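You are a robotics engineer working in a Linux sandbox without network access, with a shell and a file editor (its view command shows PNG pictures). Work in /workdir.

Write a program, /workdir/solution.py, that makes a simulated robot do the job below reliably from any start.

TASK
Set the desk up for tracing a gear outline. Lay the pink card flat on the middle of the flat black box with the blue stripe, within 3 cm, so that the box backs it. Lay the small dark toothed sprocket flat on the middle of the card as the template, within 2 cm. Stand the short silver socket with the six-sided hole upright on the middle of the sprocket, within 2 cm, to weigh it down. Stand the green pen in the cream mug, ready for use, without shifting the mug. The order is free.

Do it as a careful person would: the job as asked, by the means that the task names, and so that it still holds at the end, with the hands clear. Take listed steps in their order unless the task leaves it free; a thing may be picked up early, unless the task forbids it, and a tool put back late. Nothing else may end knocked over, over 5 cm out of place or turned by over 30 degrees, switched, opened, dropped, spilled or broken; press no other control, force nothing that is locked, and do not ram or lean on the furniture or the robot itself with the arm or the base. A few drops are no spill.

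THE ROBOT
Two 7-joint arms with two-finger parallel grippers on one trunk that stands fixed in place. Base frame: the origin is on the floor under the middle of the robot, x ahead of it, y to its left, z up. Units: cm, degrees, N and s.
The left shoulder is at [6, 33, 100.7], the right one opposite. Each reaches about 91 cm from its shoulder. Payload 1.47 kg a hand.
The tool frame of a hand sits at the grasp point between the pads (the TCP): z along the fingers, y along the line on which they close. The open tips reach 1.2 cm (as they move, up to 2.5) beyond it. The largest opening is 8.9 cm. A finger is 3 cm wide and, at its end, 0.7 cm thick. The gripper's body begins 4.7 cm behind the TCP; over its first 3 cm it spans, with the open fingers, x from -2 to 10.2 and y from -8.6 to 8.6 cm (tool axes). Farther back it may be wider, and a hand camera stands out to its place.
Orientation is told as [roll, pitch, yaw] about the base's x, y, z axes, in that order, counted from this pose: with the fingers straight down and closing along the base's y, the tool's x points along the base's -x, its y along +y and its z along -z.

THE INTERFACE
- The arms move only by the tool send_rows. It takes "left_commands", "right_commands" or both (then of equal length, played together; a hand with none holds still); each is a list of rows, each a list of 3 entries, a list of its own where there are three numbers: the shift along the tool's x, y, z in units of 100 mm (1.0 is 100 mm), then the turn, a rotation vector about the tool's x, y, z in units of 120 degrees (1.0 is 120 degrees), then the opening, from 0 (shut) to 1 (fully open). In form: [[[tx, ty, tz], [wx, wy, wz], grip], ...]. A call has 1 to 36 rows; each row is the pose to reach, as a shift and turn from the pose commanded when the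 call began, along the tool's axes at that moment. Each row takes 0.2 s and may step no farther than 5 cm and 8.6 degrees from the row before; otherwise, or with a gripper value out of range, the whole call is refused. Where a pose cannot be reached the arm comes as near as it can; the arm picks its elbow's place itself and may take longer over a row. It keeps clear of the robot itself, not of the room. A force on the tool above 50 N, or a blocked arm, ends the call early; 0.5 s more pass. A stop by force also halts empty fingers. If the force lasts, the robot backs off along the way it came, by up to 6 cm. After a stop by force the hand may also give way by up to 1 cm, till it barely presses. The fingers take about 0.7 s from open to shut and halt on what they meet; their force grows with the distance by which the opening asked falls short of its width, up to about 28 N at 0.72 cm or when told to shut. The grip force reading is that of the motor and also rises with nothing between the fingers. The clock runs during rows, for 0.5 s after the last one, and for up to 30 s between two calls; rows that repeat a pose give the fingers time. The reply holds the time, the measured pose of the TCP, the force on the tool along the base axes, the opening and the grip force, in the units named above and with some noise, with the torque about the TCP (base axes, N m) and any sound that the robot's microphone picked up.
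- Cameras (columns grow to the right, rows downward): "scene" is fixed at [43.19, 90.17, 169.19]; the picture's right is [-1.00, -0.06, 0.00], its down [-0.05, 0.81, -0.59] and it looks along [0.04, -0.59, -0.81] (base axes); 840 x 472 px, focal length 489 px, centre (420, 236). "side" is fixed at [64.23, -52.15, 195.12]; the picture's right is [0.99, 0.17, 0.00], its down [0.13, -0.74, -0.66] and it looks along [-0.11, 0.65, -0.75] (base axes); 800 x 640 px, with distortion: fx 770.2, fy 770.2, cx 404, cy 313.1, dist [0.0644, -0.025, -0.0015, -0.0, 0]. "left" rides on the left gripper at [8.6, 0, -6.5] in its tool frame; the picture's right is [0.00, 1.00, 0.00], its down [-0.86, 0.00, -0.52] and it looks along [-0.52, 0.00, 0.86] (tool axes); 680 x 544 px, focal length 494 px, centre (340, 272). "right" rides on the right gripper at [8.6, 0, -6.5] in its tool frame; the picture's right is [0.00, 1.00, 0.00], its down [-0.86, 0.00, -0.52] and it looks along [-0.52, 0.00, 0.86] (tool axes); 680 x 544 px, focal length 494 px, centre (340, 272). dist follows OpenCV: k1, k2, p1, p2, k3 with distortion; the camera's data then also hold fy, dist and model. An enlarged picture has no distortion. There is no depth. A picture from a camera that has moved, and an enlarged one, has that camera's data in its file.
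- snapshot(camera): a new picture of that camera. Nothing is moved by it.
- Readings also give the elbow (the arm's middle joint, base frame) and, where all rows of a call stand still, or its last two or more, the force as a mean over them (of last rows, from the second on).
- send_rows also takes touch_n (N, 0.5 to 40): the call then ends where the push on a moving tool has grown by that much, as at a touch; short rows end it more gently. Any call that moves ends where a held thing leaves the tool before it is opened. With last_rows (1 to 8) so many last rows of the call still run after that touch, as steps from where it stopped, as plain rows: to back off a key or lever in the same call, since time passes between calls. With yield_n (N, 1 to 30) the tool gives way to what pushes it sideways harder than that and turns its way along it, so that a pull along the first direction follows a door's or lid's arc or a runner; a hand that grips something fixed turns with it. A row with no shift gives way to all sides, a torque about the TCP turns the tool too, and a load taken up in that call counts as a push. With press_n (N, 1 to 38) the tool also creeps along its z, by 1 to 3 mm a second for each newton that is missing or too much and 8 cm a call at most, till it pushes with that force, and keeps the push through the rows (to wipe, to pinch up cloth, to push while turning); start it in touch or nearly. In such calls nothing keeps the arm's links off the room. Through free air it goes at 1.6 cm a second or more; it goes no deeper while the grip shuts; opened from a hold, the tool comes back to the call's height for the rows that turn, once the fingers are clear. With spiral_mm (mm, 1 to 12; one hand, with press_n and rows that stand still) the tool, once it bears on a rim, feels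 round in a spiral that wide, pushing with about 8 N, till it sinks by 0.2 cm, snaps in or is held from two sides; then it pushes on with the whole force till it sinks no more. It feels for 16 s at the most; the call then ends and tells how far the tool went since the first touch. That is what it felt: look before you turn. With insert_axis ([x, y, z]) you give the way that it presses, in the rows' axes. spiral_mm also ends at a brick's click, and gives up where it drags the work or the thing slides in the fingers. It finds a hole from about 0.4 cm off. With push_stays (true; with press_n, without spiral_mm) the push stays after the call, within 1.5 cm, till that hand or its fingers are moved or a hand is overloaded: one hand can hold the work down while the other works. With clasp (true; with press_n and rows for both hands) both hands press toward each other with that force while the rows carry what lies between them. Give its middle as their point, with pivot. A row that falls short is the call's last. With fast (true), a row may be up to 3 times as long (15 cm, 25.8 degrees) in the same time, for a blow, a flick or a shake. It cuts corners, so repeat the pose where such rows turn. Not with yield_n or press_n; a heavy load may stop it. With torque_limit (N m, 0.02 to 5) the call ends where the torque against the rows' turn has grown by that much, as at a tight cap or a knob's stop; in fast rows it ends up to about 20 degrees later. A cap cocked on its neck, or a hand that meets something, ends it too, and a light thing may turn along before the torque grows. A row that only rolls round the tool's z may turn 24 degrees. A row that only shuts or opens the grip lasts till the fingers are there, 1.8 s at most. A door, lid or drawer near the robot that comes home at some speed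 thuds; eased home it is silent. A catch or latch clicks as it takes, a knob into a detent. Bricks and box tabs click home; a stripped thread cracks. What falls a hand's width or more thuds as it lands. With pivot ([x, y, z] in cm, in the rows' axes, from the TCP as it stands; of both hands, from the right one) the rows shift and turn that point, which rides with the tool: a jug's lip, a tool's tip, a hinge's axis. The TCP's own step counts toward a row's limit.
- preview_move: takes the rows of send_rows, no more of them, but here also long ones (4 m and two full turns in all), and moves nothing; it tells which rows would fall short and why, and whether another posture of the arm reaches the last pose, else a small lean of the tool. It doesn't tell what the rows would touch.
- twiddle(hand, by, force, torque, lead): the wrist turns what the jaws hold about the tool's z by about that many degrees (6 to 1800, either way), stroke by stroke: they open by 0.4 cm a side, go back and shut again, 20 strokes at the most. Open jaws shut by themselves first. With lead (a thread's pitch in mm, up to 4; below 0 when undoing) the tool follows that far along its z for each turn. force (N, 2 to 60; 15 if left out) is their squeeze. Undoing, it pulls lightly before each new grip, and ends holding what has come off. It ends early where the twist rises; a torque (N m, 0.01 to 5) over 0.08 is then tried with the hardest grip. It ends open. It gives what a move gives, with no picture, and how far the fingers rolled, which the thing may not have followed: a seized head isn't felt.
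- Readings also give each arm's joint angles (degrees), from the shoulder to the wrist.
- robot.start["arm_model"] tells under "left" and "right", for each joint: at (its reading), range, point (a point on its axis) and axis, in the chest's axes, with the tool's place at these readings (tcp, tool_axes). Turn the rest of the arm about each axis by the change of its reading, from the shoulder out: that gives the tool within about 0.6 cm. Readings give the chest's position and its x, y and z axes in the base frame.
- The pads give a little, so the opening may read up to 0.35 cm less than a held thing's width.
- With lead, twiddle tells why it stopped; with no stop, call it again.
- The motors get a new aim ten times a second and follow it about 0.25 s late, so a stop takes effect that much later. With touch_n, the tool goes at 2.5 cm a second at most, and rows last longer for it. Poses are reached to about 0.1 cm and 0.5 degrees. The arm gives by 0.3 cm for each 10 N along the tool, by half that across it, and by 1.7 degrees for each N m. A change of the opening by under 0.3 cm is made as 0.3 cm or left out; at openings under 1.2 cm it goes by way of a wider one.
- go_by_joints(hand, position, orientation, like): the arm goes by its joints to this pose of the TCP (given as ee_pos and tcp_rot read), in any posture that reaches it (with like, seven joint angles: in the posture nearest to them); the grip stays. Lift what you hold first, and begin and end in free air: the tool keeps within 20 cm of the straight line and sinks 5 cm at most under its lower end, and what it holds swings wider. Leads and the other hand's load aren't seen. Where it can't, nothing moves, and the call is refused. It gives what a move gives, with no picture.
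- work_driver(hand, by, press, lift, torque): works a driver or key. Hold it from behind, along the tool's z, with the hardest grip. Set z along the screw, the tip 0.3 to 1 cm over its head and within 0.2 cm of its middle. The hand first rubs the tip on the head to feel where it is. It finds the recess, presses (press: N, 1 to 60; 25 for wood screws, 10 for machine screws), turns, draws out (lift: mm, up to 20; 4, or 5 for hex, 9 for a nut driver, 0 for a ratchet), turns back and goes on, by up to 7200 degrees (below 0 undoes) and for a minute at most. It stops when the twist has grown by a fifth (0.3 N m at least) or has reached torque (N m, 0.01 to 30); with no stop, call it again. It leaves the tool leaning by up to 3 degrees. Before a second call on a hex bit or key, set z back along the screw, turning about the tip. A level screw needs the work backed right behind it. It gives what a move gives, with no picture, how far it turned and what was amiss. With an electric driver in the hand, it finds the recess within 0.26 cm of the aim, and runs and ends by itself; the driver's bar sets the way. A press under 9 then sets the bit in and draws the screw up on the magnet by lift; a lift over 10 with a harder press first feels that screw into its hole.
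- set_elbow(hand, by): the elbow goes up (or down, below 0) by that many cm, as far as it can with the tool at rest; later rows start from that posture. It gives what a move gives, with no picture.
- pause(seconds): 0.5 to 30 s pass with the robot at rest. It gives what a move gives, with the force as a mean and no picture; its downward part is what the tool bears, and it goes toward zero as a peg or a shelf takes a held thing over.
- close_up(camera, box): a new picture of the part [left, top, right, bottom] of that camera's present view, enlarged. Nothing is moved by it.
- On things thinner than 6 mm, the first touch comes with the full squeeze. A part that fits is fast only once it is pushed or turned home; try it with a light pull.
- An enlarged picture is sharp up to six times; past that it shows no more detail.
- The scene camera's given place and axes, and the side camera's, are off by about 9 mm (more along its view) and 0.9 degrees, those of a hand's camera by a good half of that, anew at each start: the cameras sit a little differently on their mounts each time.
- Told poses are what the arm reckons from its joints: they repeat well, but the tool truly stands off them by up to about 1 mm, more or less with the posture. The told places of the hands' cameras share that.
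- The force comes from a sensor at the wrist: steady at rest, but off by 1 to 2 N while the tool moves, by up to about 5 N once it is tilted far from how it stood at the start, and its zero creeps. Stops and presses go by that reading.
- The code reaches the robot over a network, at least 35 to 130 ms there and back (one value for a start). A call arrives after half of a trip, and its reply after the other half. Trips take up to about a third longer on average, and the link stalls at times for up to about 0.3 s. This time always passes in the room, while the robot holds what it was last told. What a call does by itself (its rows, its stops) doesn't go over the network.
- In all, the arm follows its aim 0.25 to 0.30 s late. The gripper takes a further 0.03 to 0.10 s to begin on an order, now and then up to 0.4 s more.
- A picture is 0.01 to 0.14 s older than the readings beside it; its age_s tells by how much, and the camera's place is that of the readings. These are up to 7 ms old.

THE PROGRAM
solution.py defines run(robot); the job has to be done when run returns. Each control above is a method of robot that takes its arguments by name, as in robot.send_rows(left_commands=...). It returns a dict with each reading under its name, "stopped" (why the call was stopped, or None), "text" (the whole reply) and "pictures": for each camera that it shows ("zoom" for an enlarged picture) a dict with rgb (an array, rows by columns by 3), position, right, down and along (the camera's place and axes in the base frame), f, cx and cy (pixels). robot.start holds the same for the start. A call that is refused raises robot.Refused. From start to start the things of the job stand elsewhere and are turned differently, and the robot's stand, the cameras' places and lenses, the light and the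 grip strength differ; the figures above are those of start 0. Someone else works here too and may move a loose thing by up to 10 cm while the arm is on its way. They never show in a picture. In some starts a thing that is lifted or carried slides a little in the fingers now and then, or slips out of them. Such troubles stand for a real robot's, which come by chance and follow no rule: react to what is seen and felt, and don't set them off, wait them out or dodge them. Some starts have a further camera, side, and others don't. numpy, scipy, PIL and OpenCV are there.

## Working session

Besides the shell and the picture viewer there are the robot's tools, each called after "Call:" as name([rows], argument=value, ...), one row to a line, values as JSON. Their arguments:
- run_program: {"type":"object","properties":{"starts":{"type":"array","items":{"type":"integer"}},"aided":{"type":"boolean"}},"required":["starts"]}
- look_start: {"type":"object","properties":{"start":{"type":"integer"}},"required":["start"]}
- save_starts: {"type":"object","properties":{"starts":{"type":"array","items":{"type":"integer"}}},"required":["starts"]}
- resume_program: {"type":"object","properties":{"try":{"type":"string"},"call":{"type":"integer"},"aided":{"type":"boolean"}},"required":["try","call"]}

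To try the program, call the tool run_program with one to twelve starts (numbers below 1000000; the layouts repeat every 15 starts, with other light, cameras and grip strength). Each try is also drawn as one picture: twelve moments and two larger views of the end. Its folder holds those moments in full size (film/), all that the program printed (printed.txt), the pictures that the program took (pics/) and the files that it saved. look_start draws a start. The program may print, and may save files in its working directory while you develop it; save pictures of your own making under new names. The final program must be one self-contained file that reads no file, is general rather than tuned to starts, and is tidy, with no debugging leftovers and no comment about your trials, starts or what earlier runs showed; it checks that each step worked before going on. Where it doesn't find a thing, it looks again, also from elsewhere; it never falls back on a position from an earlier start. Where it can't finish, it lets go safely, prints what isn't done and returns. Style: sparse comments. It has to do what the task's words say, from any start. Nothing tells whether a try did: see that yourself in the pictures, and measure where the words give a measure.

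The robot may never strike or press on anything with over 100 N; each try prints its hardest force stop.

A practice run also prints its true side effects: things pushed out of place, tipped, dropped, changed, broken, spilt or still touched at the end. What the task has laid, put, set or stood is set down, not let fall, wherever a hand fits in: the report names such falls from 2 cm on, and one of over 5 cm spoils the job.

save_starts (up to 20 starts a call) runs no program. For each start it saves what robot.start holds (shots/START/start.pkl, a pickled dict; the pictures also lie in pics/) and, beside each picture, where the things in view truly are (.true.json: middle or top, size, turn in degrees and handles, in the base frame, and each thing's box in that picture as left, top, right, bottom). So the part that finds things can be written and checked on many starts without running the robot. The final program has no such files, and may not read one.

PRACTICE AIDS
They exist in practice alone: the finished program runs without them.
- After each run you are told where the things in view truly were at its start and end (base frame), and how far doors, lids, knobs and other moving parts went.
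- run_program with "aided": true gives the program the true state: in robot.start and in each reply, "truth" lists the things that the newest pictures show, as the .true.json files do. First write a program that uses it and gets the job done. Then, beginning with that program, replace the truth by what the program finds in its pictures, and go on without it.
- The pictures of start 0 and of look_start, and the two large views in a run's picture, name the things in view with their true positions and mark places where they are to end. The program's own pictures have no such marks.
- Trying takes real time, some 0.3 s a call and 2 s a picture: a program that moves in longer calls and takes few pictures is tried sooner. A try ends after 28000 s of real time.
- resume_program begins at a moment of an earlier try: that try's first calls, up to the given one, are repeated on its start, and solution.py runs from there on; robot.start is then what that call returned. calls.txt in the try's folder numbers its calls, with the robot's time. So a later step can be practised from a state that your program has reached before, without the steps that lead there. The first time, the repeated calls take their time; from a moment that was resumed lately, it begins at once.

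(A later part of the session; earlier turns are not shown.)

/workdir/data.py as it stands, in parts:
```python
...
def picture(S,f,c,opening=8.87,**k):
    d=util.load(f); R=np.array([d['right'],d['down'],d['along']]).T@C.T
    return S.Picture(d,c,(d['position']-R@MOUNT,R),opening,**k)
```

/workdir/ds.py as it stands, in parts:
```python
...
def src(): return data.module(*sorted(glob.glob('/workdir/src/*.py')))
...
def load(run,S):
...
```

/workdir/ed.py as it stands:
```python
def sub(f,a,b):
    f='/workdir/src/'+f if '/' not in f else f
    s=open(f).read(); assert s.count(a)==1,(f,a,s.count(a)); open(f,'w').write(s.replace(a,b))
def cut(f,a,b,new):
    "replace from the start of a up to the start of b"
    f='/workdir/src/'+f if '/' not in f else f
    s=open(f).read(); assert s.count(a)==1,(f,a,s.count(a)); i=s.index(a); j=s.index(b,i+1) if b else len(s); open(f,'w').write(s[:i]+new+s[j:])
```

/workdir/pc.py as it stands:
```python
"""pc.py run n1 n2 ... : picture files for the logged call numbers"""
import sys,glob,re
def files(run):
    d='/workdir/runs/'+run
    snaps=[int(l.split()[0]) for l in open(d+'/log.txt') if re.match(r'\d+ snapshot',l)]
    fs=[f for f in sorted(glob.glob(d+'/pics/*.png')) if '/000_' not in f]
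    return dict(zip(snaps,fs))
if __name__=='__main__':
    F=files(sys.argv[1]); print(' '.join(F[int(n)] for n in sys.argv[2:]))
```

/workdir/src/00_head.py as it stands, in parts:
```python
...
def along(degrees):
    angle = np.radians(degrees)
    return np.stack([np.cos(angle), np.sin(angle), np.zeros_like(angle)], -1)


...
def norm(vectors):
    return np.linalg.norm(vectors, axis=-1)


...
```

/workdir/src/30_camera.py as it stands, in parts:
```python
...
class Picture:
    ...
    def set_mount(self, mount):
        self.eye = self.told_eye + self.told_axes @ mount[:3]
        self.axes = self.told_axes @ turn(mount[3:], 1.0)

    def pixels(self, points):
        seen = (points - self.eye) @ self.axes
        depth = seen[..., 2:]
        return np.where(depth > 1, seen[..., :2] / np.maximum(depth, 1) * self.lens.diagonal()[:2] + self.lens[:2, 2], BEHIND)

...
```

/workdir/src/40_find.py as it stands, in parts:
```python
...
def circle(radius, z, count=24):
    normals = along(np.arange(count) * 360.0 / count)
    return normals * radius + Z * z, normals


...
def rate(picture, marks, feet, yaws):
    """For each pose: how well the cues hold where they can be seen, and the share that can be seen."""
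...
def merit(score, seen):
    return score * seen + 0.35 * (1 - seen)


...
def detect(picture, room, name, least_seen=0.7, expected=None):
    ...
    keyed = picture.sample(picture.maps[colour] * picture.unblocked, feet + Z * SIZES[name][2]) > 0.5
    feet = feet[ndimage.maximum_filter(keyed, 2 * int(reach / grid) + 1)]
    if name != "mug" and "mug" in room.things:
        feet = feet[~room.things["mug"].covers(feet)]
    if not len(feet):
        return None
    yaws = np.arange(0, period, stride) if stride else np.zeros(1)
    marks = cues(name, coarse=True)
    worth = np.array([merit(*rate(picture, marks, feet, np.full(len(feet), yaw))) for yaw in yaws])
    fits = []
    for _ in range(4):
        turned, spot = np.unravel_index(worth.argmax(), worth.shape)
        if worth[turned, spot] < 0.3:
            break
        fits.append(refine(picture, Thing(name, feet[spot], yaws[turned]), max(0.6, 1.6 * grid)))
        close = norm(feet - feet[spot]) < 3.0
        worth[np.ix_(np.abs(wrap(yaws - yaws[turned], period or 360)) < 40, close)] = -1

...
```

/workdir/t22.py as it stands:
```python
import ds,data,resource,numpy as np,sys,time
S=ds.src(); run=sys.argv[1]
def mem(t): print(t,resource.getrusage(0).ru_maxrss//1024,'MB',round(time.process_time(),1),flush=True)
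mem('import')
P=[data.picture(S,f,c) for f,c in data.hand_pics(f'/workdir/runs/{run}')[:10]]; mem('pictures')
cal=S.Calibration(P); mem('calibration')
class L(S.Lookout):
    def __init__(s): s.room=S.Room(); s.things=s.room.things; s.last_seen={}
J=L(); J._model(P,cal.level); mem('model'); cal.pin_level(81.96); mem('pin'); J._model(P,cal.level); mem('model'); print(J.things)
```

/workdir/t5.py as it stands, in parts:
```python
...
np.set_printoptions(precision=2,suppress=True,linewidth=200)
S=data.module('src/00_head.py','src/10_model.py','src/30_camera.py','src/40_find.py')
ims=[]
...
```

```bash
cd /workdir && python3 - <<'EOF'
from ed import *
sub('src/40_find.py','''    worth = np.array([merit(*rate(picture, marks, feet, np.full(len(feet), yaw))) for yaw in yaws])
''','''    worth = np.hstack([[merit(*rate(picture, marks, some, np.full(len(some), yaw))) for yaw in yaws]
                       for some in np.array_split(feet, 1 + len(feet) // 3000)])
''')
EOF
OMP_NUM_THREADS=1 python3 t22.py 032_start108; python3 pc.py 032_start114 192 194 196 199; grep -n "snapshot" runs/032_start114/log.txt | sed -n '50,80p' | cut -c1-260
```

```text
import 90 MB 0.4
pictures 124 MB 0.6
calibration 231 MB 3.5
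model 231 MB 12.4
pin 231 MB 12.7
model 231 MB 21.7
{'box': Thing(name='box', foot=array([60.962   , -3.930805, 81.96    ]), yaw=72.91666666666666, score=0.978499710559845), 'mug': Thing(name='mug', foot=array([59.7505, 35.8   , 81.96  ]), yaw=185.0, score=0.9939712285995483), 'card': Thing(name='card', foot=array([ 39.668     , -17.59273333,  81.96      ]), yaw=94.0, score=0.967353880405426), 'pen': Thing(name='pen', foot=array([34.11733333, -2.104     , 81.96      ]), yaw=235.0, score=1.0), 'sprocket': Thing(name='sprocket', foot=array([ 61.89164, -28.86836,  81.96   ]), yaw=9.807692307692307, score=1.0), 'socket': Thing(name='socket', foot=array([80.73066667,  4.6       , 81.96      ]), yaw=0.0, score=1.0)}
/workdir/runs/032_start114/pics/221_left.png /workdir/runs/032_start114/pics/223_left.png /workdir/runs/032_start114/pics/225_left.png /workdir/runs/032_start114/pics/229_left.png
439:236 snapshot right card [69.0, 2.7, 86.1] y-31.0 t0 | box [69.0, 1.9, 84.0] y59.0 t0 | sprocket [69.6, 4.1, 86.5] y0.0 t0 | socket [81.1, 5.2, 84.0] y142.0 t90 | pen [60.7, 36.6, 89.4] y-126.0 t70 | mug [59.2, 33.1, 86.7] y-97.0 t0 | stamp [75.0, -70.0, 85
443:238 snapshot right card [69.0, 2.7, 86.1] y-31.0 t0 | box [69.0, 1.9, 84.0] y59.0 t0 | sprocket [69.6, 4.1, 86.5] y0.0 t0 | socket [81.1, 5.2, 84.0] y142.0 t90 | pen [60.7, 36.6, 89.4] y-126.0 t70 | mug [59.2, 33.1, 86.7] y-97.0 t0 | torch [48.0, -41.0, 84
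456:243 snapshot right card [69.0, 2.7, 86.1] y-31.0 t0 | box [69.0, 1.9, 84.0] y59.0 t0 | sprocket [69.6, 4.1, 86.5] y0.0 t0 | socket [81.1, 5.2, 84.0] y142.0 t90 | pen [60.7, 36.6, 89.4] y-126.0 t70 | mug [59.2, 33.1, 86.7] y-97.0 t0
460:245 snapshot right card [69.0, 2.7, 86.1] y-31.0 t0 | box [69.0, 1.9, 84.0] y59.0 t0 | sprocket [69.6, 4.1, 86.5] y0.0 t0 | socket [81.1, 5.2, 84.0] y142.0 t90 | pen [60.7, 36.6, 89.4] y-126.0 t70 | mug [59.2, 33.1, 86.7] y-97.0 t0
464:247 snapshot right card [69.0, 2.7, 86.1] y-31.0 t0 | box [69.0, 1.9, 84.0] y59.0 t0 | sprocket [69.6, 4.1, 86.5] y0.0 t0 | socket [81.1, 5.2, 84.0] y142.0 t90 | pen [60.7, 36.6, 89.4] y-126.0 t70 | mug [59.2, 33.1, 86.7] y-97.0 t0
472:253 snapshot left card [69.0, 2.7, 86.1] y-31.0 t0 | box [69.0, 1.9, 84.0] y59.0 t0 | sprocket [69.6, 4.1, 86.5] y0.0 t0 | socket [81.1, 5.2, 84.0] y142.0 t90 | pen [60.7, 36.6, 89.4] y-126.0 t70 | mug [59.2, 33.1, 86.7] y-97.0 t0
476:255 snapshot left card [69.0, 2.7, 86.1] y-31.0 t0 | box [69.0, 1.9, 84.0] y59.0 t0 | sprocket [69.6, 4.1, 86.5] y0.0 t0 | socket [81.1, 5.2, 84.0] y142.0 t90 | pen [60.7, 36.6, 89.4] y-126.0 t70 | mug [59.2, 33.1, 86.7] y-97.0 t0
480:257 snapshot left card [69.0, 2.7, 86.1] y-31.0 t0 | box [69.0, 1.9, 84.0] y59.0 t0 | sprocket [69.6, 4.1, 86.5] y0.0 t0 | socket [81.1, 5.2, 84.0] y142.0 t90 | pen [60.7, 36.6, 89.4] y-126.0 t70 | mug [59.2, 33.1, 86.7] y-97.0 t0 | torch [48.0, -41.0, 84.
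484:259 snapshot left card [69.0, 2.7, 86.1] y-31.0 t0 | box [69.0, 1.9, 84.0] y59.0 t0 | sprocket [69.6, 4.1, 86.5] y0.0 t0 | socket [81.1, 5.2, 84.0] y142.0 t90 | pen [60.7, 36.6, 89.4] y-126.0 t70 | mug [59.2, 33.1, 86.7] y-97.0 t0
490:263 snapshot right card [69.0, 2.7, 86.1] y-31.0 t0 | box [69.0, 1.9, 84.0] y59.0 t0 | sprocket [69.6, 4.1, 86.5] y0.0 t0 | socket [81.1, 5.2, 84.0] y142.0 t90 | pen [60.7, 36.6, 89.4] y-126.0 t70 | mug [59.2, 33.1, 86.7] y-97.0 t0 | radio [77.2, -50.0, 91
499:270 snapshot left card [69.0, 2.7, 86.1] y-31.0 t0 | box [69.0, 1.9, 84.0] y59.0 t0 | sprocket [69.6, 4.1, 86.5] y0.0 t0 | socket [81.1, 5.2, 84.0] y142.0 t90 | pen [60.7, 36.6, 89.4] y-126.0 t70 | mug [59.2, 33.1, 86.7] y-97.0 t0
505:274 snapshot left card [69.0, 2.7, 86.1] y-31.0 t0 | box [69.0, 1.9, 84.0] y59.0 t0 | sprocket [69.6, 4.1, 86.5] y0.0 t0 | socket [81.1, 5.2, 84.0] y142.0 t90 | pen [60.7, 36.6, 89.4] y-126.0 t70 | mug [59.2, 33.1, 86.7] y-97.0 t0 | torch [48.0, -41.0, 84.
512:279 snapshot left card [69.0, 2.7, 86.1] y-31.0 t0 | box [69.0, 1.9, 84.0] y59.0 t0 | sprocket [69.6, 4.1, 86.5] y0.0 t0 | socket [81.1, 5.2, 84.0] y142.0 t90 | pen [60.7, 36.6, 89.4] y-126.0 t70 | mug [59.2, 33.1, 86.7] y-97.0 t0
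519:284 snapshot right card [69.0, 2.7, 86.1] y-31.0 t0 | box [69.0, 1.9, 84.0] y59.0 t0 | sprocket [69.6, 4.1, 86.5] y0.0 t0 | socket [81.1, 5.2, 84.0] y142.0 t90 | pen [60.7, 36.6, 89.4] y-126.0 t70 | mug [59.2, 33.1, 86.7] y-97.0 t0 | radio [77.2, -50.0, 91
523:286 snapshot right card [69.0, 2.7, 86.1] y-31.0 t0 | box [69.0, 1.9, 84.0] y59.0 t0 | sprocket [69.6, 4.1, 86.5] y0.0 t0 | socket [81.1, 5.2, 84.0] y142.0 t90 | pen [60.7, 36.6, 89.4] y-126.0 t70 | mug [59.2, 33.1, 86.7] y-97.0 t0 | torch [48.0, -41.0, 84
527:288 snapshot right card [69.0, 2.7, 86.1] y-31.0 t0 | box [69.0, 1.9, 84.0] y59.0 t0 | sprocket [69.6, 4.1, 86.5] y0.0 t0 | socket [81.1, 5.2, 84.0] y142.0 t90 | pen [60.7, 36.6, 89.4] y-126.0 t70 | mug [59.2, 33.1, 86.7] y-97.0 t0 | stamp [75.0, -70.0, 85
531:290 snapshot right card [69.0, 2.7, 86.1] y-31.0 t0 | box [69.0, 1.9, 84.0] y59.0 t0 | sprocket [69.6, 4.1, 86.5] y0.0 t0 | socket [81.1, 5.2, 84.0] y142.0 t90 | pen [60.7, 36.6, 89.4] y-126.0 t70 | mug [59.2, 33.1, 86.7] y-97.0 t0 | torch [48.0, -41.0, 84
545:296 snapshot right card [69.0, 2.7, 86.1] y-31.0 t0 | box [69.0, 1.9, 84.0] y59.0 t0 | sprocket [69.6, 4.1, 86.5] y0.0 t0 | socket [81.1, 5.2, 84.0] y142.0 t90 | pen [60.7, 36.6, 89.4] y-126.0 t70 | mug [59.2, 33.1, 86.7] y-97.0 t0
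549:298 snapshot right card [69.0, 2.7, 86.1] y-31.0 t0 | box [69.0, 1.9, 84.0] y59.0 t0 | sprocket [69.6, 4.1, 86.5] y0.0 t0 | socket [81.1, 5.2, 84.0] y142.0 t90 | pen [60.7, 36.6, 89.4] y-126.0 t70 | mug [59.2, 33.1, 86.7] y-97.0 t0
553:300 snapshot right card [69.0, 2.7, 86.1] y-31.0 t0 | box [69.0, 1.9, 84.0] y59.0 t0 | sprocket [69.6, 4.1, 86.5] y0.0 t0 | socket [81.1, 5.2, 84.0] y142.0 t90 | pen [60.7, 36.6, 89.4] y-126.0 t70 | mug [59.2, 33.1, 86.7] y-97.0 t0
561:306 snapshot left card [69.0, 2.7, 86.1] y-31.0 t0 | box [69.0, 1.9, 84.0] y59.0 t0 | sprocket [69.6, 4.1, 86.5] y0.0 t0 | socket [81.1, 5.2, 84.0] y142.0 t90 | pen [60.7, 36.6, 89.4] y-126.0 t70 | mug [59.2, 33.1, 86.7] y-97.0 t0
565:308 snapshot left card [69.0, 2.7, 86.1] y-31.0 t0 | box [69.0, 1.9, 84.0] y59.0 t0 | sprocket [69.6, 4.1, 86.5] y0.0 t0 | socket [81.1, 5.2, 84.0] y142.0 t90 | pen [60.7, 36.6, 89.4] y-126.0 t70 | mug [59.2, 33.1, 86.7] y-97.0 t0
569:310 snapshot left card [69.0, 2.7, 86.1] y-31.0 t0 | box [69.0, 1.9, 84.0] y59.0 t0 | sprocket [69.6, 4.1, 86.5] y0.0 t0 | socket [81.1, 5.2, 84.0] y142.0 t90 | pen [60.7, 36.6, 89.4] y-126.0 t70 | mug [59.2, 33.1, 86.7] y-97.0 t0 | torch [48.0, -41.0, 84.
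573:312 snapshot left card [69.0, 2.7, 86.1] y-31.0 t0 | box [69.0, 1.9, 84.0] y59.0 t0 | sprocket [69.6, 4.1, 86.5] y0.0 t0 | socket [81.1, 5.2, 84.0] y142.0 t90 | pen [60.7, 36.6, 89.4] y-126.0 t70 | mug [59.2, 33.1, 86.7] y-97.0 t0
579:316 snapshot right card [69.0, 2.7, 86.1] y-31.0 t0 | box [69.0, 1.9, 84.0] y59.0 t0 | sprocket [69.6, 4.1, 86.5] y0.0 t0 | socket [81.1, 5.2, 84.0] y142.0 t90 | pen [60.7, 36.6, 89.4] y-126.0 t70 | mug [59.2, 33.1, 86.7] y-97.0 t0 | radio [77.2, -50.0, 91
588:323 snapshot left card [69.0, 2.7, 86.1] y-31.0 t0 | box [69.0, 1.9, 84.0] y59.0 t0 | sprocket [69.6, 4.1, 86.5] y0.0 t0 | socket [81.1, 5.2, 84.0] y142.0 t90 | pen [60.7, 36.6, 89.4] y-126.0 t70 | mug [59.2, 33.1, 86.7] y-97.0 t0
594:327 snapshot left card [69.0, 2.7, 86.1] y-31.0 t0 | box [69.0, 1.9, 84.0] y59.0 t0 | sprocket [69.6, 4.1, 86.5] y0.0 t0 | socket [81.1, 5.2, 84.0] y142.0 t90 | pen [60.7, 36.6, 89.4] y-126.0 t70 | mug [59.2, 33.1, 86.7] y-97.0 t0 | torch [48.0, -41.0, 84.
601:332 snapshot left card [69.0, 2.7, 86.1] y-31.0 t0 | box [69.0, 1.9, 84.0] y59.0 t0 | sprocket [69.6, 4.1, 86.5] y0.0 t0 | socket [81.1, 5.2, 84.0] y142.0 t90 | pen [60.7, 36.6, 89.4] y-126.0 t70 | mug [59.2, 33.1, 86.7] y-97.0 t0
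608:337 snapshot right card [69.0, 2.7, 86.1] y-31.0 t0 | box [69.0, 1.9, 84.0] y59.0 t0 | sprocket [69.6, 4.1, 86.5] y0.0 t0 | socket [81.1, 5.2, 84.0] y142.0 t90 | pen [60.7, 36.6, 89.4] y-126.0 t70 | mug [59.2, 33.1, 86.7] y-97.0 t0 | radio [77.2, -50.0, 91
612:339 snapshot right card [69.0, 2.7, 86.1] y-31.0 t0 | box [69.0, 1.9, 84.0] y59.0 t0 | sprocket [69.6, 4.1, 86.5] y0.0 t0 | socket [81.1, 5.2, 84.0] y142.0 t90 | pen [60.7, 36.6, 89.4] y-126.0 t70 | mug [59.2, 33.1, 86.7] y-97.0 t0 | torch [48.0, -41.0, 84
616:341 snapshot right card [69.0, 2.7, 86.1] y-31.0 t0 | box [69.0, 1.9, 84.0] y59.0 t0 | sprocket [69.6, 4.1, 86.5] y0.0 t0 | socket [81.1, 5.2, 84.0] y142.0 t90 | pen [60.7, 36.6, 89.4] y-126.0 t70 | mug [59.2, 33.1, 86.7] y-97.0 t0 | stamp [75.0, -70.0, 85
```

```bash
cd /workdir && sed -n '335,400p' runs/032_start114/log.txt | cut -c1-250; cat mont.py; cat util.py
```

```text
171 t313.0 go_by left 0 {} [73.62, 27.54, 96.69] [-6.0, 8.1, 171.3] F [-0.3, -0.5, -0.1] op 8.88 0.1 q [12, 37, -9, 68, 0, 67, -3]  
172 t314.0 go_by left 0 {} [74.74, 36.16, 95.17] [-0.2, 9.8, -180.0] F [0.0, -0.4, -0.6] op 8.88 0.0 q [5, 38, -12, 69, 9, 64, -7]  
173 preview ok
174 t315.1 send_ left 1 {} [74.76, 36.19, 95.13] [-0.1, 9.8, 179.9] F [-0.3, -0.4, -0.3] op 7.08 0.1 q [5, 38, -12, 69, 9, 64, -7]  
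175 t315.9 send_ left 1 {} [74.76, 36.19, 95.14] [-0.1, 9.8, 179.9] F [-0.2, -0.6, -0.2] op 7.08 0.1 q [5, 38, -12, 69, 9, 64, -7]  
176 snapshot left card [69.1, 3.0, 86.1] y-31.0 t0 | box [69.1, 2.2, 84.0] y60.0 t0 | sprocket [69.6, 4.2, 86.5] y0.0 t0 | socket [76.2, 36.3, 83.8] y-26.0 t0 | pen [60.7, 36.6, 89.4] y-126.0 t70 | mug [59.2, 33.1, 86.7] y-97.0 t0
>> sight socket
<< sight 0.1s Thing(name='socket', foot=array([76.08, 36.3 , 81.98]), yaw=-30.0, score=0.961965799331665)
177 t317.0 send_ left 2 {} [75.72, 36.28, 89.28] [0.0, 9.8, 179.9] F [-0.3, -0.3, -0.2] op 7.08 0.0 q [4, 43, -11, 71, 10, 57, -8]  
178 snapshot left card [69.1, 3.0, 86.1] y-31.0 t0 | box [69.1, 2.2, 84.0] y60.0 t0 | sprocket [69.6, 4.2, 86.5] y0.0 t0 | socket [76.2, 36.3, 83.8] y-26.0 t0 | pen [60.7, 36.6, 89.4] y-126.0 t70 | mug [59.2, 33.1, 86.7] y-97.0 t0
>> sight socket
<< sight 0.1s Thing(name='socket', foot=array([75.92, 36.16, 81.98]), yaw=19.999999999999996, score=0.9651075601577759)
179 t318.0 send_ left 1 {} [75.61, 36.18, 88.84] [-0.1, 9.8, 179.9] F [-0.1, -0.9, -0.2] op 7.08 0.1 q [5, 43, -11, 72, 10, 56, -8]  
180 t320.4 send_ left 8 {'touch_n': 4.0} [76.23, 36.17, 85.32] [-0.1, 9.8, 179.9] F [-0.2, -0.3, 0.1] op 7.08 0.0 q [4, 46, -10, 72, 10, 53, -8]  
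181 t322.0 send_ left 1 {} [76.23, 36.22, 85.33] [-0.1, 9.8, 179.9] F [-0.2, -0.9, 1.8] op 4.16 28.1 q [4, 46, -11, 72, 10, 53, -8]  
182 t323.0 send_ left 2 {} [76.22, 36.21, 85.33] [-0.2, 9.8, 180.0] F [0.2, -0.4, 2.3] op 4.16 28.1 q [4, 46, -11, 72, 10, 53, -8]  
183 t324.8 send_ left 2 {} [76.2, 36.16, 86.4] [-0.1, 9.8, 180.0] F [-0.2, -0.8, -2.4] op 4.16 28.1 q [4, 46, -11, 71, 10, 54, -8]  
184 t326.0 send_ left 3 {} [75.15, 36.18, 92.21] [-0.1, 9.7, 180.0] F [-0.1, -0.7, -2.8] op 4.16 28.1 q [4, 40, -11, 70, 9, 60, -7]  
<< grasp 0.6s 
185 t327.9 go_by left 0 {} [76.14, 30.82, 95.22] [4.8, 17.9, 177.5] F [-0.4, -0.3, -2.8] op 4.16 27.7 q [10, 35, -14, 78, 17, 52, -12]  
186 t329.2 go_by left 0 {} [73.38, 16.54, 99.72] [2.3, 14.0, 162.3] F [-0.7, -1.0, 0.1] op 0.0 18.2 q [17, 35, -6, 68, 8, 64, -9] STOP stopped (left hand): the held thing left the tool; the commanded pose is now the measured one like [17, 35, -7, 68,
!! stack the socket slipped
!! advance the socket slipped
>> recover
>> note_slip
187 t330.1 send_ left 1 {} [73.39, 16.56, 99.66] [2.4, 14.0, 162.3] F [-0.4, -0.4, -0.2] op 0.0 17.9 q [17, 35, -6, 68, 8, 64, -9]  
188 t331.1 send_ left 2 {} [73.39, 16.56, 99.66] [2.4, 14.0, 162.3] F [-0.4, -0.5, -0.4] op 0.0 18.1 q [17, 35, -6, 68, 8, 64, -9]  
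189 t332.7 send_ left 2 {} [73.39, 16.56, 99.66] [2.4, 14.0, 162.3] F [-0.2, -0.6, -0.5] op 1.48 0.1 q [17, 35, -6, 68, 8, 64, -9]  
<< note_slip 0.0s 
<< recover 0.0s 
>> advance socket
>> search socket
190 t335.3 go_by left 0 {} [65.19, 11.78, 106.63] [-0.1, 42.9, -149.9] F [-0.3, -1.0, -0.4] op 1.48 0.1 q [31, 13, -1, 96, -46, 56, 82]  
191 t336.9 send_ left 1 {} [65.17, 11.75, 106.62] [-0.1, 42.9, -149.9] F [-0.2, -0.7, -0.6] op 8.88 0.2 q [31, 13, -1, 96, -46, 56, 82]  
192 snapshot left card [69.0, 2.7, 86.1] y-31.0 t0 | box [69.0, 1.9, 84.0] y59.0 t0 | sprocket [69.6, 4.1, 86.5] y0.0 t0 | socket [81.1, 5.2, 84.0] y142.0 t90 | pen [60.7, 36.6, 89.4] y-126.0 t70 | mug [59.2, 33.1, 86.7] y-97.0 t0
>> sight socket
<< sight 0.1s None
193 t338.0 go_by left 0 {} [65.26, 12.35, 106.59] [-0.1, 42.9, -149.9] F [-0.3, -0.9, -0.7] op 8.88 0.1 q [30, 13, -1, 97, -46, 55, 82]  
194 snapshot left card [69.0, 2.7, 86.1] y-31.0 t0 | box [69.0, 1.9, 84.0] y59.0 t0 | sprocket [69.6, 4.1, 86.5] y0.0 t0 | socket [81.1, 5.2, 84.0] y142.0 t90 | pen [60.7, 36.6, 89.4] y-126.0 t70 | mug [59.2, 33.1, 86.7] y-97.0 t0
>> sight socket
<< sight 0.1s None
195 t339.6 go_by left 0 {} [64.0, -7.12, 106.61] [0.2, 43.0, -179.9] F [-0.3, -1.0, -0.7] op 8.88 0.1 q [35, 23, 7, 86, -44, 45, 65]  
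196 snapshot left card [69.0, 2.7, 86.1] y-31.0 t0 | box [69.0, 1.9, 84.0] y59.0 t0 | sprocket [69.6, 4.1, 86.5] y0.0 t0 | socket [81.1, 5.2, 84.0] y142.0 t90 | pen [60.7, 36.6, 89.4] y-126.0 t70 | mug [59.2, 33.1, 86.7] y-97.0 t0 | torch [48.0, -41.
>> sight socket
<< sight 0.1s None
197 t340.9 go_by left 0 {} [69.76, 13.06, 106.17] [-0.7, 42.1, -150.7] F [0.2, -0.3, -0.5] op 8.88 0.1 q [28, 20, -2, 88, -42, 55, 76]  
198 t342.0 go_by left 0 {} [68.67, 33.11, 106.6] [0.0, 42.8, -120.0] F [0.1, -1.0, -0.3] op 8.88 0.1 q [22, 18, -11, 90, -42, 64, 87]  
199 snapshot left card [69.0, 2.7, 86.1] y-31.0 t0 | box [69.0, 1.9, 84.0] y59.0 t0 | sprocket [69.6, 4.1, 86.5] y0.0 t0 | socket [81.1, 5.2, 84.0] y142.0 t90 | pen [60.7, 36.6, 89.4] y-126.0 t70 | mug [59.2, 33.1, 86.7] y-97.0 t0
>> sight socket
<< sight 0.1s None
200 t344.1 go_by left 0 {} [43.89, 12.98, 108.02] [0.1, 31.1, -90.1] F [-0.1, -0.8, 0.0] op 8.88 0.1 q [41, 5, 1, 94, -23, 102, 131]  like [35, 5, 7, 94, -24, 102, 131] [ 43.9  13.  108. ]
201 snapshot left card [69.0, 2.7, 86.1] y-31.0 t0 | box [69.0, 1.9, 84.0] y59.0 t0 | sprocket [69.6, 4.1, 86.5] y0.0 t0 | socket [81.1, 5.2, 84.0] y142.0 t90 | pen [60.7, 36.6, 89.4] y-126.0 t70 | mug [59.2, 33.1, 86.7] y-97.0 t0
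>> sight socket
<< sight 0.1s None
202 t346.8 go_by left 0 {} [40.46, -8.88, 107.93] [0.2, 31.1, -149.8] F [-0.2, -0.8, -0.3] op 8.88 0.1 q [51, 12, 14, 89, -34, 84, 100]  
203 snapshot left card [69.0, 2.7, 86.1] y-31.0 t0 | box [69.0, 1.9, 84.0] y59.0 t0 | sprocket [69.6, 4.1, 86.5] y0.0 t0 | socket [81.1, 5.2, 84.0] y142.0 t90 | pen [60.7, 36.6, 89.4] y-126.0 t70 | mug [59.2, 33.1, 86.7] y-97.0 t0 | torch [48.0, -41.
>> sight socket
<< sight 0.1s None
204 t348.7 go_by left 0 {} [45.89, 37.73, 108.0] [-0.1, 30.9, -59.5] F [0.2, -0.6, 0.4] op 8.88 0.0 q [21, -1, -13, 102, -24, 100, 129]  like [28, -2, -19, 102, -24, 100, 129] [ 45.9  37.5 108. ]
205 snapshot left card [69.0, 2.7, 86.1] y-31.0 t0 | box [69.0, 1.9, 84.0] y59.0 t0 | sprocket [69.6, 4.1, 86.5] y0.0 t0 | socket [81.1, 5.2, 84.0] y142.0 t90 | pen [60.7, 36.6, 89.4] y-126.0 t70 | mug [59.2, 33.1, 86.7] y-97.0 t0
>> sight socket
<< sight 0.1s None
206 t353.1 go_by left 0 {} [27.36, 45.36, 128.44] [-0.1, 15.1, -150.0] F [-0.2, -0.4, 0.1] op 8.88 0.1 q [-30, -40, 0, 100, 0, 105, 0]  
207 t354.9 go_by right 0 {} [51.45, -43.18, 119.03] [4.2, 28.5, 166.6] F [-1.1, -0.6, 0.8] op 3.6 0.0 q [-26, -23, 12, 113, 1, 61, 1]  
208 t356.6 go_by right 0 {} [64.05, -31.03, 106.49] [0.0, 43.0, 179.8] F [-0.2, -1.2, 1.5] op 3.6 0.1 q [-23, -6, 25, 127, 2, 16, 1]  
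209 t357.8 send_ right 1 {} [64.05, -30.96, 106.61] [-0.1, 43.1, 179.8] F [-0.4, -1.0, 1.4] op 8.88 0.1 q [-23, -6, 25, 126, 2, 16, 1]  
import sys,cv2,numpy as np
def mont(files,cols,scale,out,labels=None):
    ims=[]
    for i,f in enumerate(files):
        im=cv2.imread(f) if isinstance(f,str) else f
        im=cv2.resize(im,None,fx=scale,fy=scale,interpolation=cv2.INTER_AREA if scale<1 else cv2.INTER_CUBIC)
        lab=labels[i] if labels else (f if isinstance(f,str) else '')
        cv2.putText(im,lab[-40:],(3,14),0,0.45,(0,255,255),1)
        ims.append(im)
    h=max(i.shape[0] for i in ims);w=max(i.shape[1] for i in ims)
    rows=(len(ims)+cols-1)//cols
    M=np.zeros((rows*h,cols*w,3),np.uint8)
    for k,i in enumerate(ims): M[k//cols*h:k//cols*h+i.shape[0],k%cols*w:k%cols*w+i.shape[1]]=i
    cv2.imwrite(out,M)
if __name__=='__main__':
    mont(sys.argv[4:],int(sys.argv[2]),float(sys.argv[3]),sys.argv[1])
import json,cv2,numpy as np
def load(f):
    j=json.load(open(f.replace('.png','.json')))
    p={k:(np.array(v) if isinstance(v,list) else v) for k,v in j.items()}
    p['rgb']=cv2.imread(f)[:,:,::-1].copy(); return p
def proj(p,P):
    d=np.asarray(P,float)-p['position']; z=d@p['along']; x=d@p['right']/z; y=d@p['down']/z
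    if p.get('dist') is not None:
        k1,k2,p1,p2,k3=p['dist']; r=x*x+y*y; s=1+k1*r+k2*r*r+k3*r**3
        x,y=x*s+2*p1*x*y+p2*(r+2*x*x),y*s+p1*(r+2*y*y)+2*p2*x*y
    return np.stack([p['cx']+p['f']*x,p['cy']+p['f']*y],-1)
def rect(p,O,U,V,ur,vr,s,grid=5,gain=1):
    u=np.arange(ur[0],ur[1],1/s); v=np.arange(vr[0],vr[1],1/s)
    P=np.array(O)+u[None,:,None]*np.array(U)+v[:,None,None]*np.array(V)
    m=proj(p,P).astype(np.float32)
    im=cv2.remap(p['rgb'][:,:,::-1],m[...,0],m[...,1],cv2.INTER_LINEAR)
    im=(255*(im/255.)**(1/gain)).astype(np.uint8)
    if grid:
        for a in range(int(np.ceil(ur[0]/grid))*grid,int(ur[1]),grid):
            x=int((a-ur[0])*s); im[::3,x]=(0,255,0); cv2.putText(im,str(a),(x+2,im.shape[0]-4),0,0.4,(0,255,255),1)
        for a in range(int(np.ceil(vr[0]/grid))*grid,int(vr[1]),grid):
            y=int((a-vr[0])*s); im[y,::3]=(0,255,0); cv2.putText(im,str(a),(2,y-2),0,0.4,(0,255,255),1)
    return im
```

```bash
cd /workdir && cat > t23.py <<'EOF'
"""crops round the lying socket in all pictures of a run"""
import ds,data,sys,numpy as np,cv2
S=ds.src(); run=sys.argv[1]
rows=ds.load(run,S); tiles=[]
for r in rows:
    if 'socket' in r['truth'] and r['truth']['socket'][2]>45:
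        p=data.picture(S,r['f'],r['side'],r['opening'],desk_tone=r['tone']); p.set_mount(r['mount'])
        c=r['truth']['socket'][0]; u=p.pixels(c[None])[0]; d=np.linalg.norm(c-p.eye); h=494*5/d
        if 30<u[0]<650 and 30<u[1]<514:
            M=np.array([[120/h,0,120-u[0]*120/h],[0,120/h,120-u[1]*120/h]])
            t=cv2.warpAffine(p.rgb,M,(240,240),flags=cv2.INTER_CUBIC)
            e=p.pixels((c+2.6*S.along(r['truth']['socket'][1]))[None])[0]; e=M@[*e,1]
            cv2.circle(t,(int(e[0]),int(e[1])),3,(255,0,0),-1)
            cv2.putText(t,'%d d%.0f'%(r['n'],d),(3,14),0,.5,(255,255,0)); tiles.append(t)
print(len(tiles)); tiles=tiles[:int(sys.argv[2])]
while len(tiles)%6: tiles.append(tiles[0]*0)
cv2.imwrite('m.png',np.vstack([np.hstack(tiles[i:i+6]) for i in range(0,len(tiles),6)])[...,::-1])
EOF
OMP_NUM_THREADS=1 python3 t23.py 032_start114 18
```

```text
21
```

View /workdir/m.png

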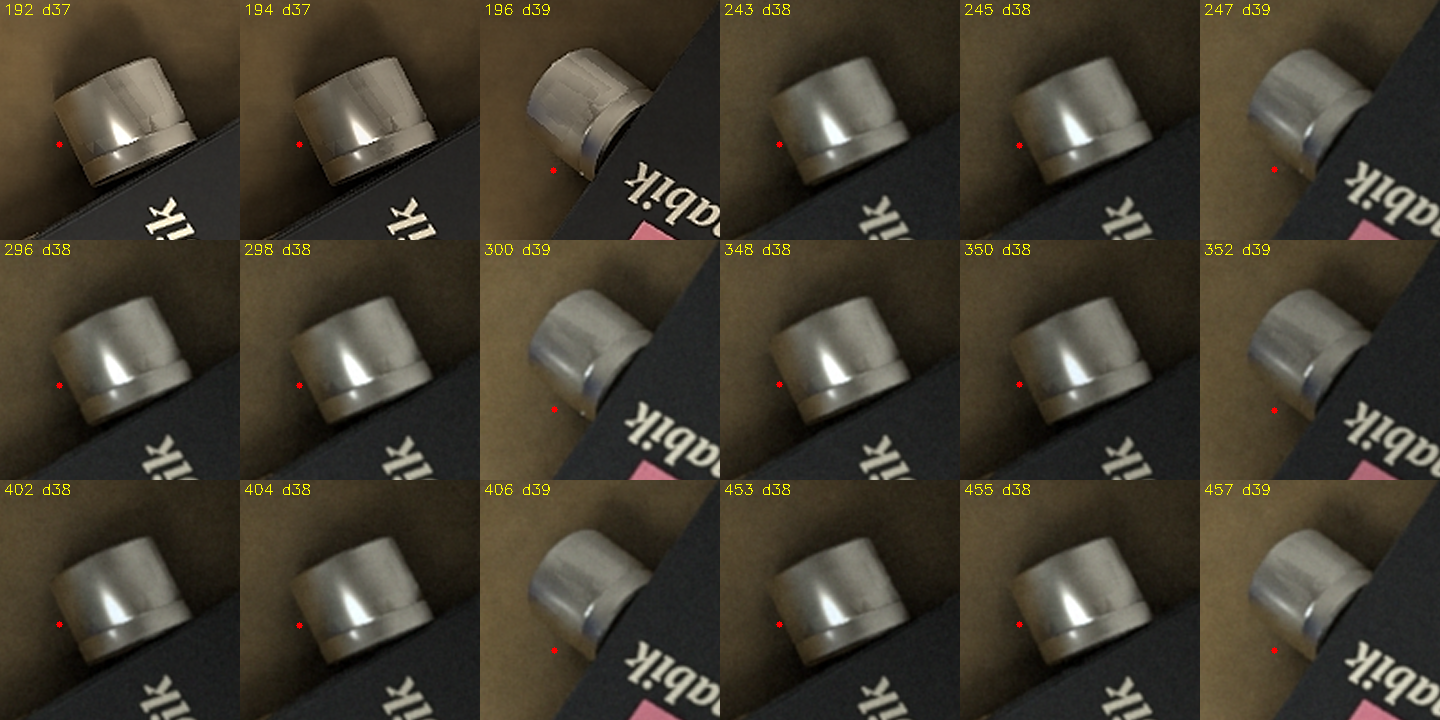

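```bash
cd /workdir && cat > t24.py <<'EOF'
"""crops of the upright socket from low angles"""
import ds,data,sys,numpy as np,cv2
S=ds.src(); tiles=[]
for run in sys.argv[1:]:
  for r in ds.load(run,S):
    if 'socket' in r['truth'] and r['truth']['socket'][2]<5:
        p=data.picture(S,r['f'],r['side'],r['opening'],desk_tone=r['tone']); p.set_mount(r['mount'])
        c=r['truth']['socket'][0]; u=p.pixels(c[None])[0]; d=np.linalg.norm(c-p.eye); h=494*4/d
        sl=np.degrees(np.arccos((p.eye-c)[2]/d))
        if 50<u[0]<630 and 50<u[1]<494 and sl>30 and d<40:
            M=np.array([[120/h,0,120-u[0]*120/h],[0,120/h,120-u[1]*120/h]])
            t=cv2.warpAffine(p.rgb,M,(240,240),flags=cv2.INTER_CUBIC)
            cv2.putText(t,'%s %d d%.0f s%.0f'%(run[-3:],r['n'],d,sl),(3,14),0,.5,(255,255,0)); tiles.append((d-sl/2,t))
print(len(tiles)); tiles=[t for _,t in sorted(tiles,key=lambda a:a[0])][:12]
while len(tiles)%6: tiles.append(tiles[0]*0)
cv2.imwrite('m.png',np.vstack([np.hstack(tiles[i:i+6]) for i in range(0,len(tiles),6)])[...,::-1])
EOF
OMP_NUM_THREADS=1 python3 t24.py 032_start114 032_start105 032_start106 032_start107 032_start110; grep -o '"name": "socket"[^}]*}' shots/0/pics/000_scene.true.json | head -2; python3 -c "
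import json;print([t for t in json.load(open('/workdir/shots/0/pics/000_scene.true.json'))['things'] if t['name']=='socket'])"
```

```text
11
"name": "socket", "centre": [83.3, 29.1, 83.8], "size": [4.2, 4.2, 3.6], "yaw": 174.0, "tilt": 0, "foot_top_z": [82.0, 85.6], "box": [235, 224, 259, 248]}
[{'name': 'socket', 'centre': [83.3, 29.1, 83.8], 'size': [4.2, 4.2, 3.6], 'yaw': 174.0, 'tilt': 0, 'foot_top_z': [82.0, 85.6], 'box': [235, 224, 259, 248]}]
```

View /workdir/m.png

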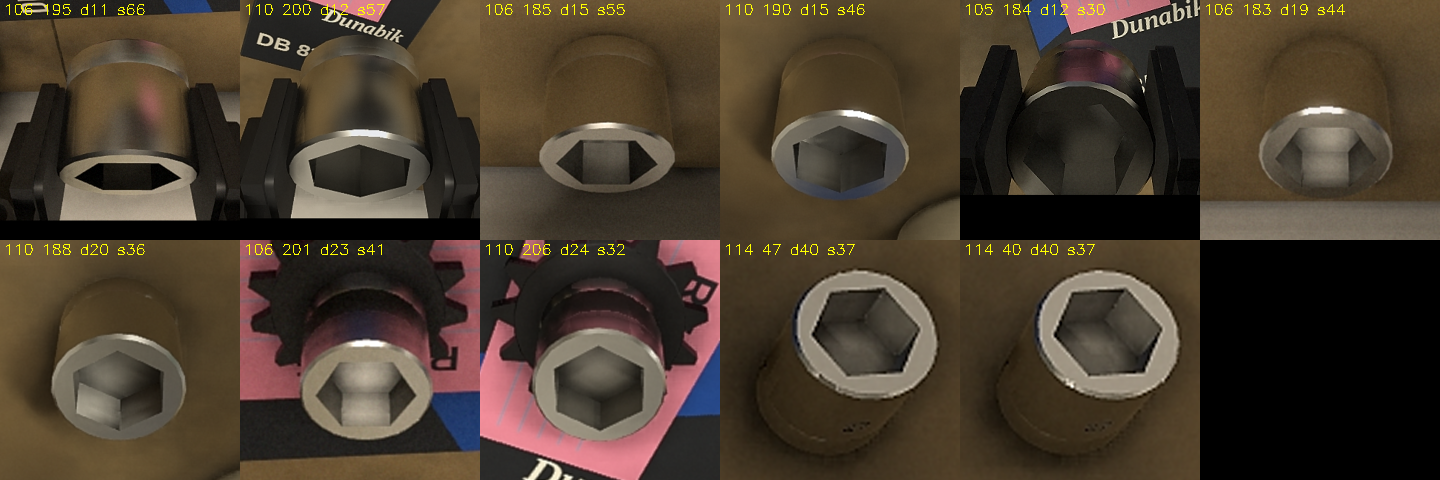

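```bash
cd /workdir && cp -r src src_bak6 && grep -n "Thing(\|SIZES\[\|ROUND\|GRIPS\[\|LEANS\[\|SEARCH\[\|cues(" src/*.py; ls exp; cat exp/full.py; cat ed.py
```

```text
src/00_head.py:31:ROUND = ("sprocket", "socket", "mug")
src/00_head.py:106:        return np.array(SIZES[self.name])
src/00_head.py:125:        if self.name not in ROUND:
src/00_head.py:136:        if self.name not in ROUND:
src/40_find.py:31:def cues(name, eye=None, coarse=False):
src/40_find.py:33:    length, width, height = SIZES[name]
src/40_find.py:113:    period, stride = SEARCH[thing.name][3:5]
src/40_find.py:119:        score, seen = rate(picture, cues(thing.name, thing.local(picture.eye)), feet, yaws)
src/40_find.py:124:        thing = Thing(thing.name, feet[best], float(yaws[best]), float(score[best]))
src/40_find.py:142:    colour, reach, grid, period, stride, least = SEARCH[name]
src/40_find.py:146:    keyed = picture.sample(picture.maps[colour] * picture.unblocked, feet + Z * SIZES[name][2]) > 0.5
src/40_find.py:153:    marks = cues(name, coarse=True)
src/40_find.py:161:        fits.append(refine(picture, Thing(name, feet[spot], yaws[turned]), max(0.6, 1.6 * grid)))
src/55_slide.py:61:            askew = 0.0 if thing.name in ROUND else abs(wrap(spin + 90, 180))
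src/60_work.py:30:        width, opening, clearance = GRIPS[thing.name]
src/60_work.py:47:        return [Approach([backed(pose, 14.0), backed(pose, 7.0), raised(pose, 1.0), pose], GRIPS[thing.name][1],
src/60_work.py:64:                                       GRIPS["pen"][1], ("pen", "mug", "desk"), load, (12 - slant) / 12))
src/60_work.py:70:        for lean in LEANS[thing.name]:
src/60_work.py:81:        name, (width, opening, clearance) = thing.name, GRIPS[thing.name]
src/60_work.py:88:            turned = wrap(seen.yaw - thing.yaw, SEARCH[name][3]) * (name != "socket")
src/60_work.py:131:        arm.release(GRIPS[thing.name][1])
src/70_flat.py:66:            askew = 0.0 if thing.name in ROUND else np.interp(abs(wrap(spin, 180)), [0, 30, 55, 90], [0, 2.5, 7, 4])
src/70_flat.py:138:        found = thing.name == "sprocket" and self.best(self.shifts(thing, goal, LEANS["sprocket"]))
base.py
dbg.py
e1.py
e2.py
e3.py
e4.py
e5.py
full.py
kin.py
ko.py
r1.py
r2.py
s1.py
s2.py
sp.py
sv.py
run=guarded(run)
def sub(f,a,b):
    f='/workdir/src/'+f if '/' not in f else f
    s=open(f).read(); assert s.count(a)==1,(f,a,s.count(a)); open(f,'w').write(s.replace(a,b))
def cut(f,a,b,new):
    "replace from the start of a up to the start of b"
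    f='/workdir/src/'+f if '/' not in f else f
    s=open(f).read(); assert s.count(a)==1,(f,a,s.count(a)); i=s.index(a); j=s.index(b,i+1) if b else len(s); open(f,'w').write(s[:i]+new+s[j:])
```

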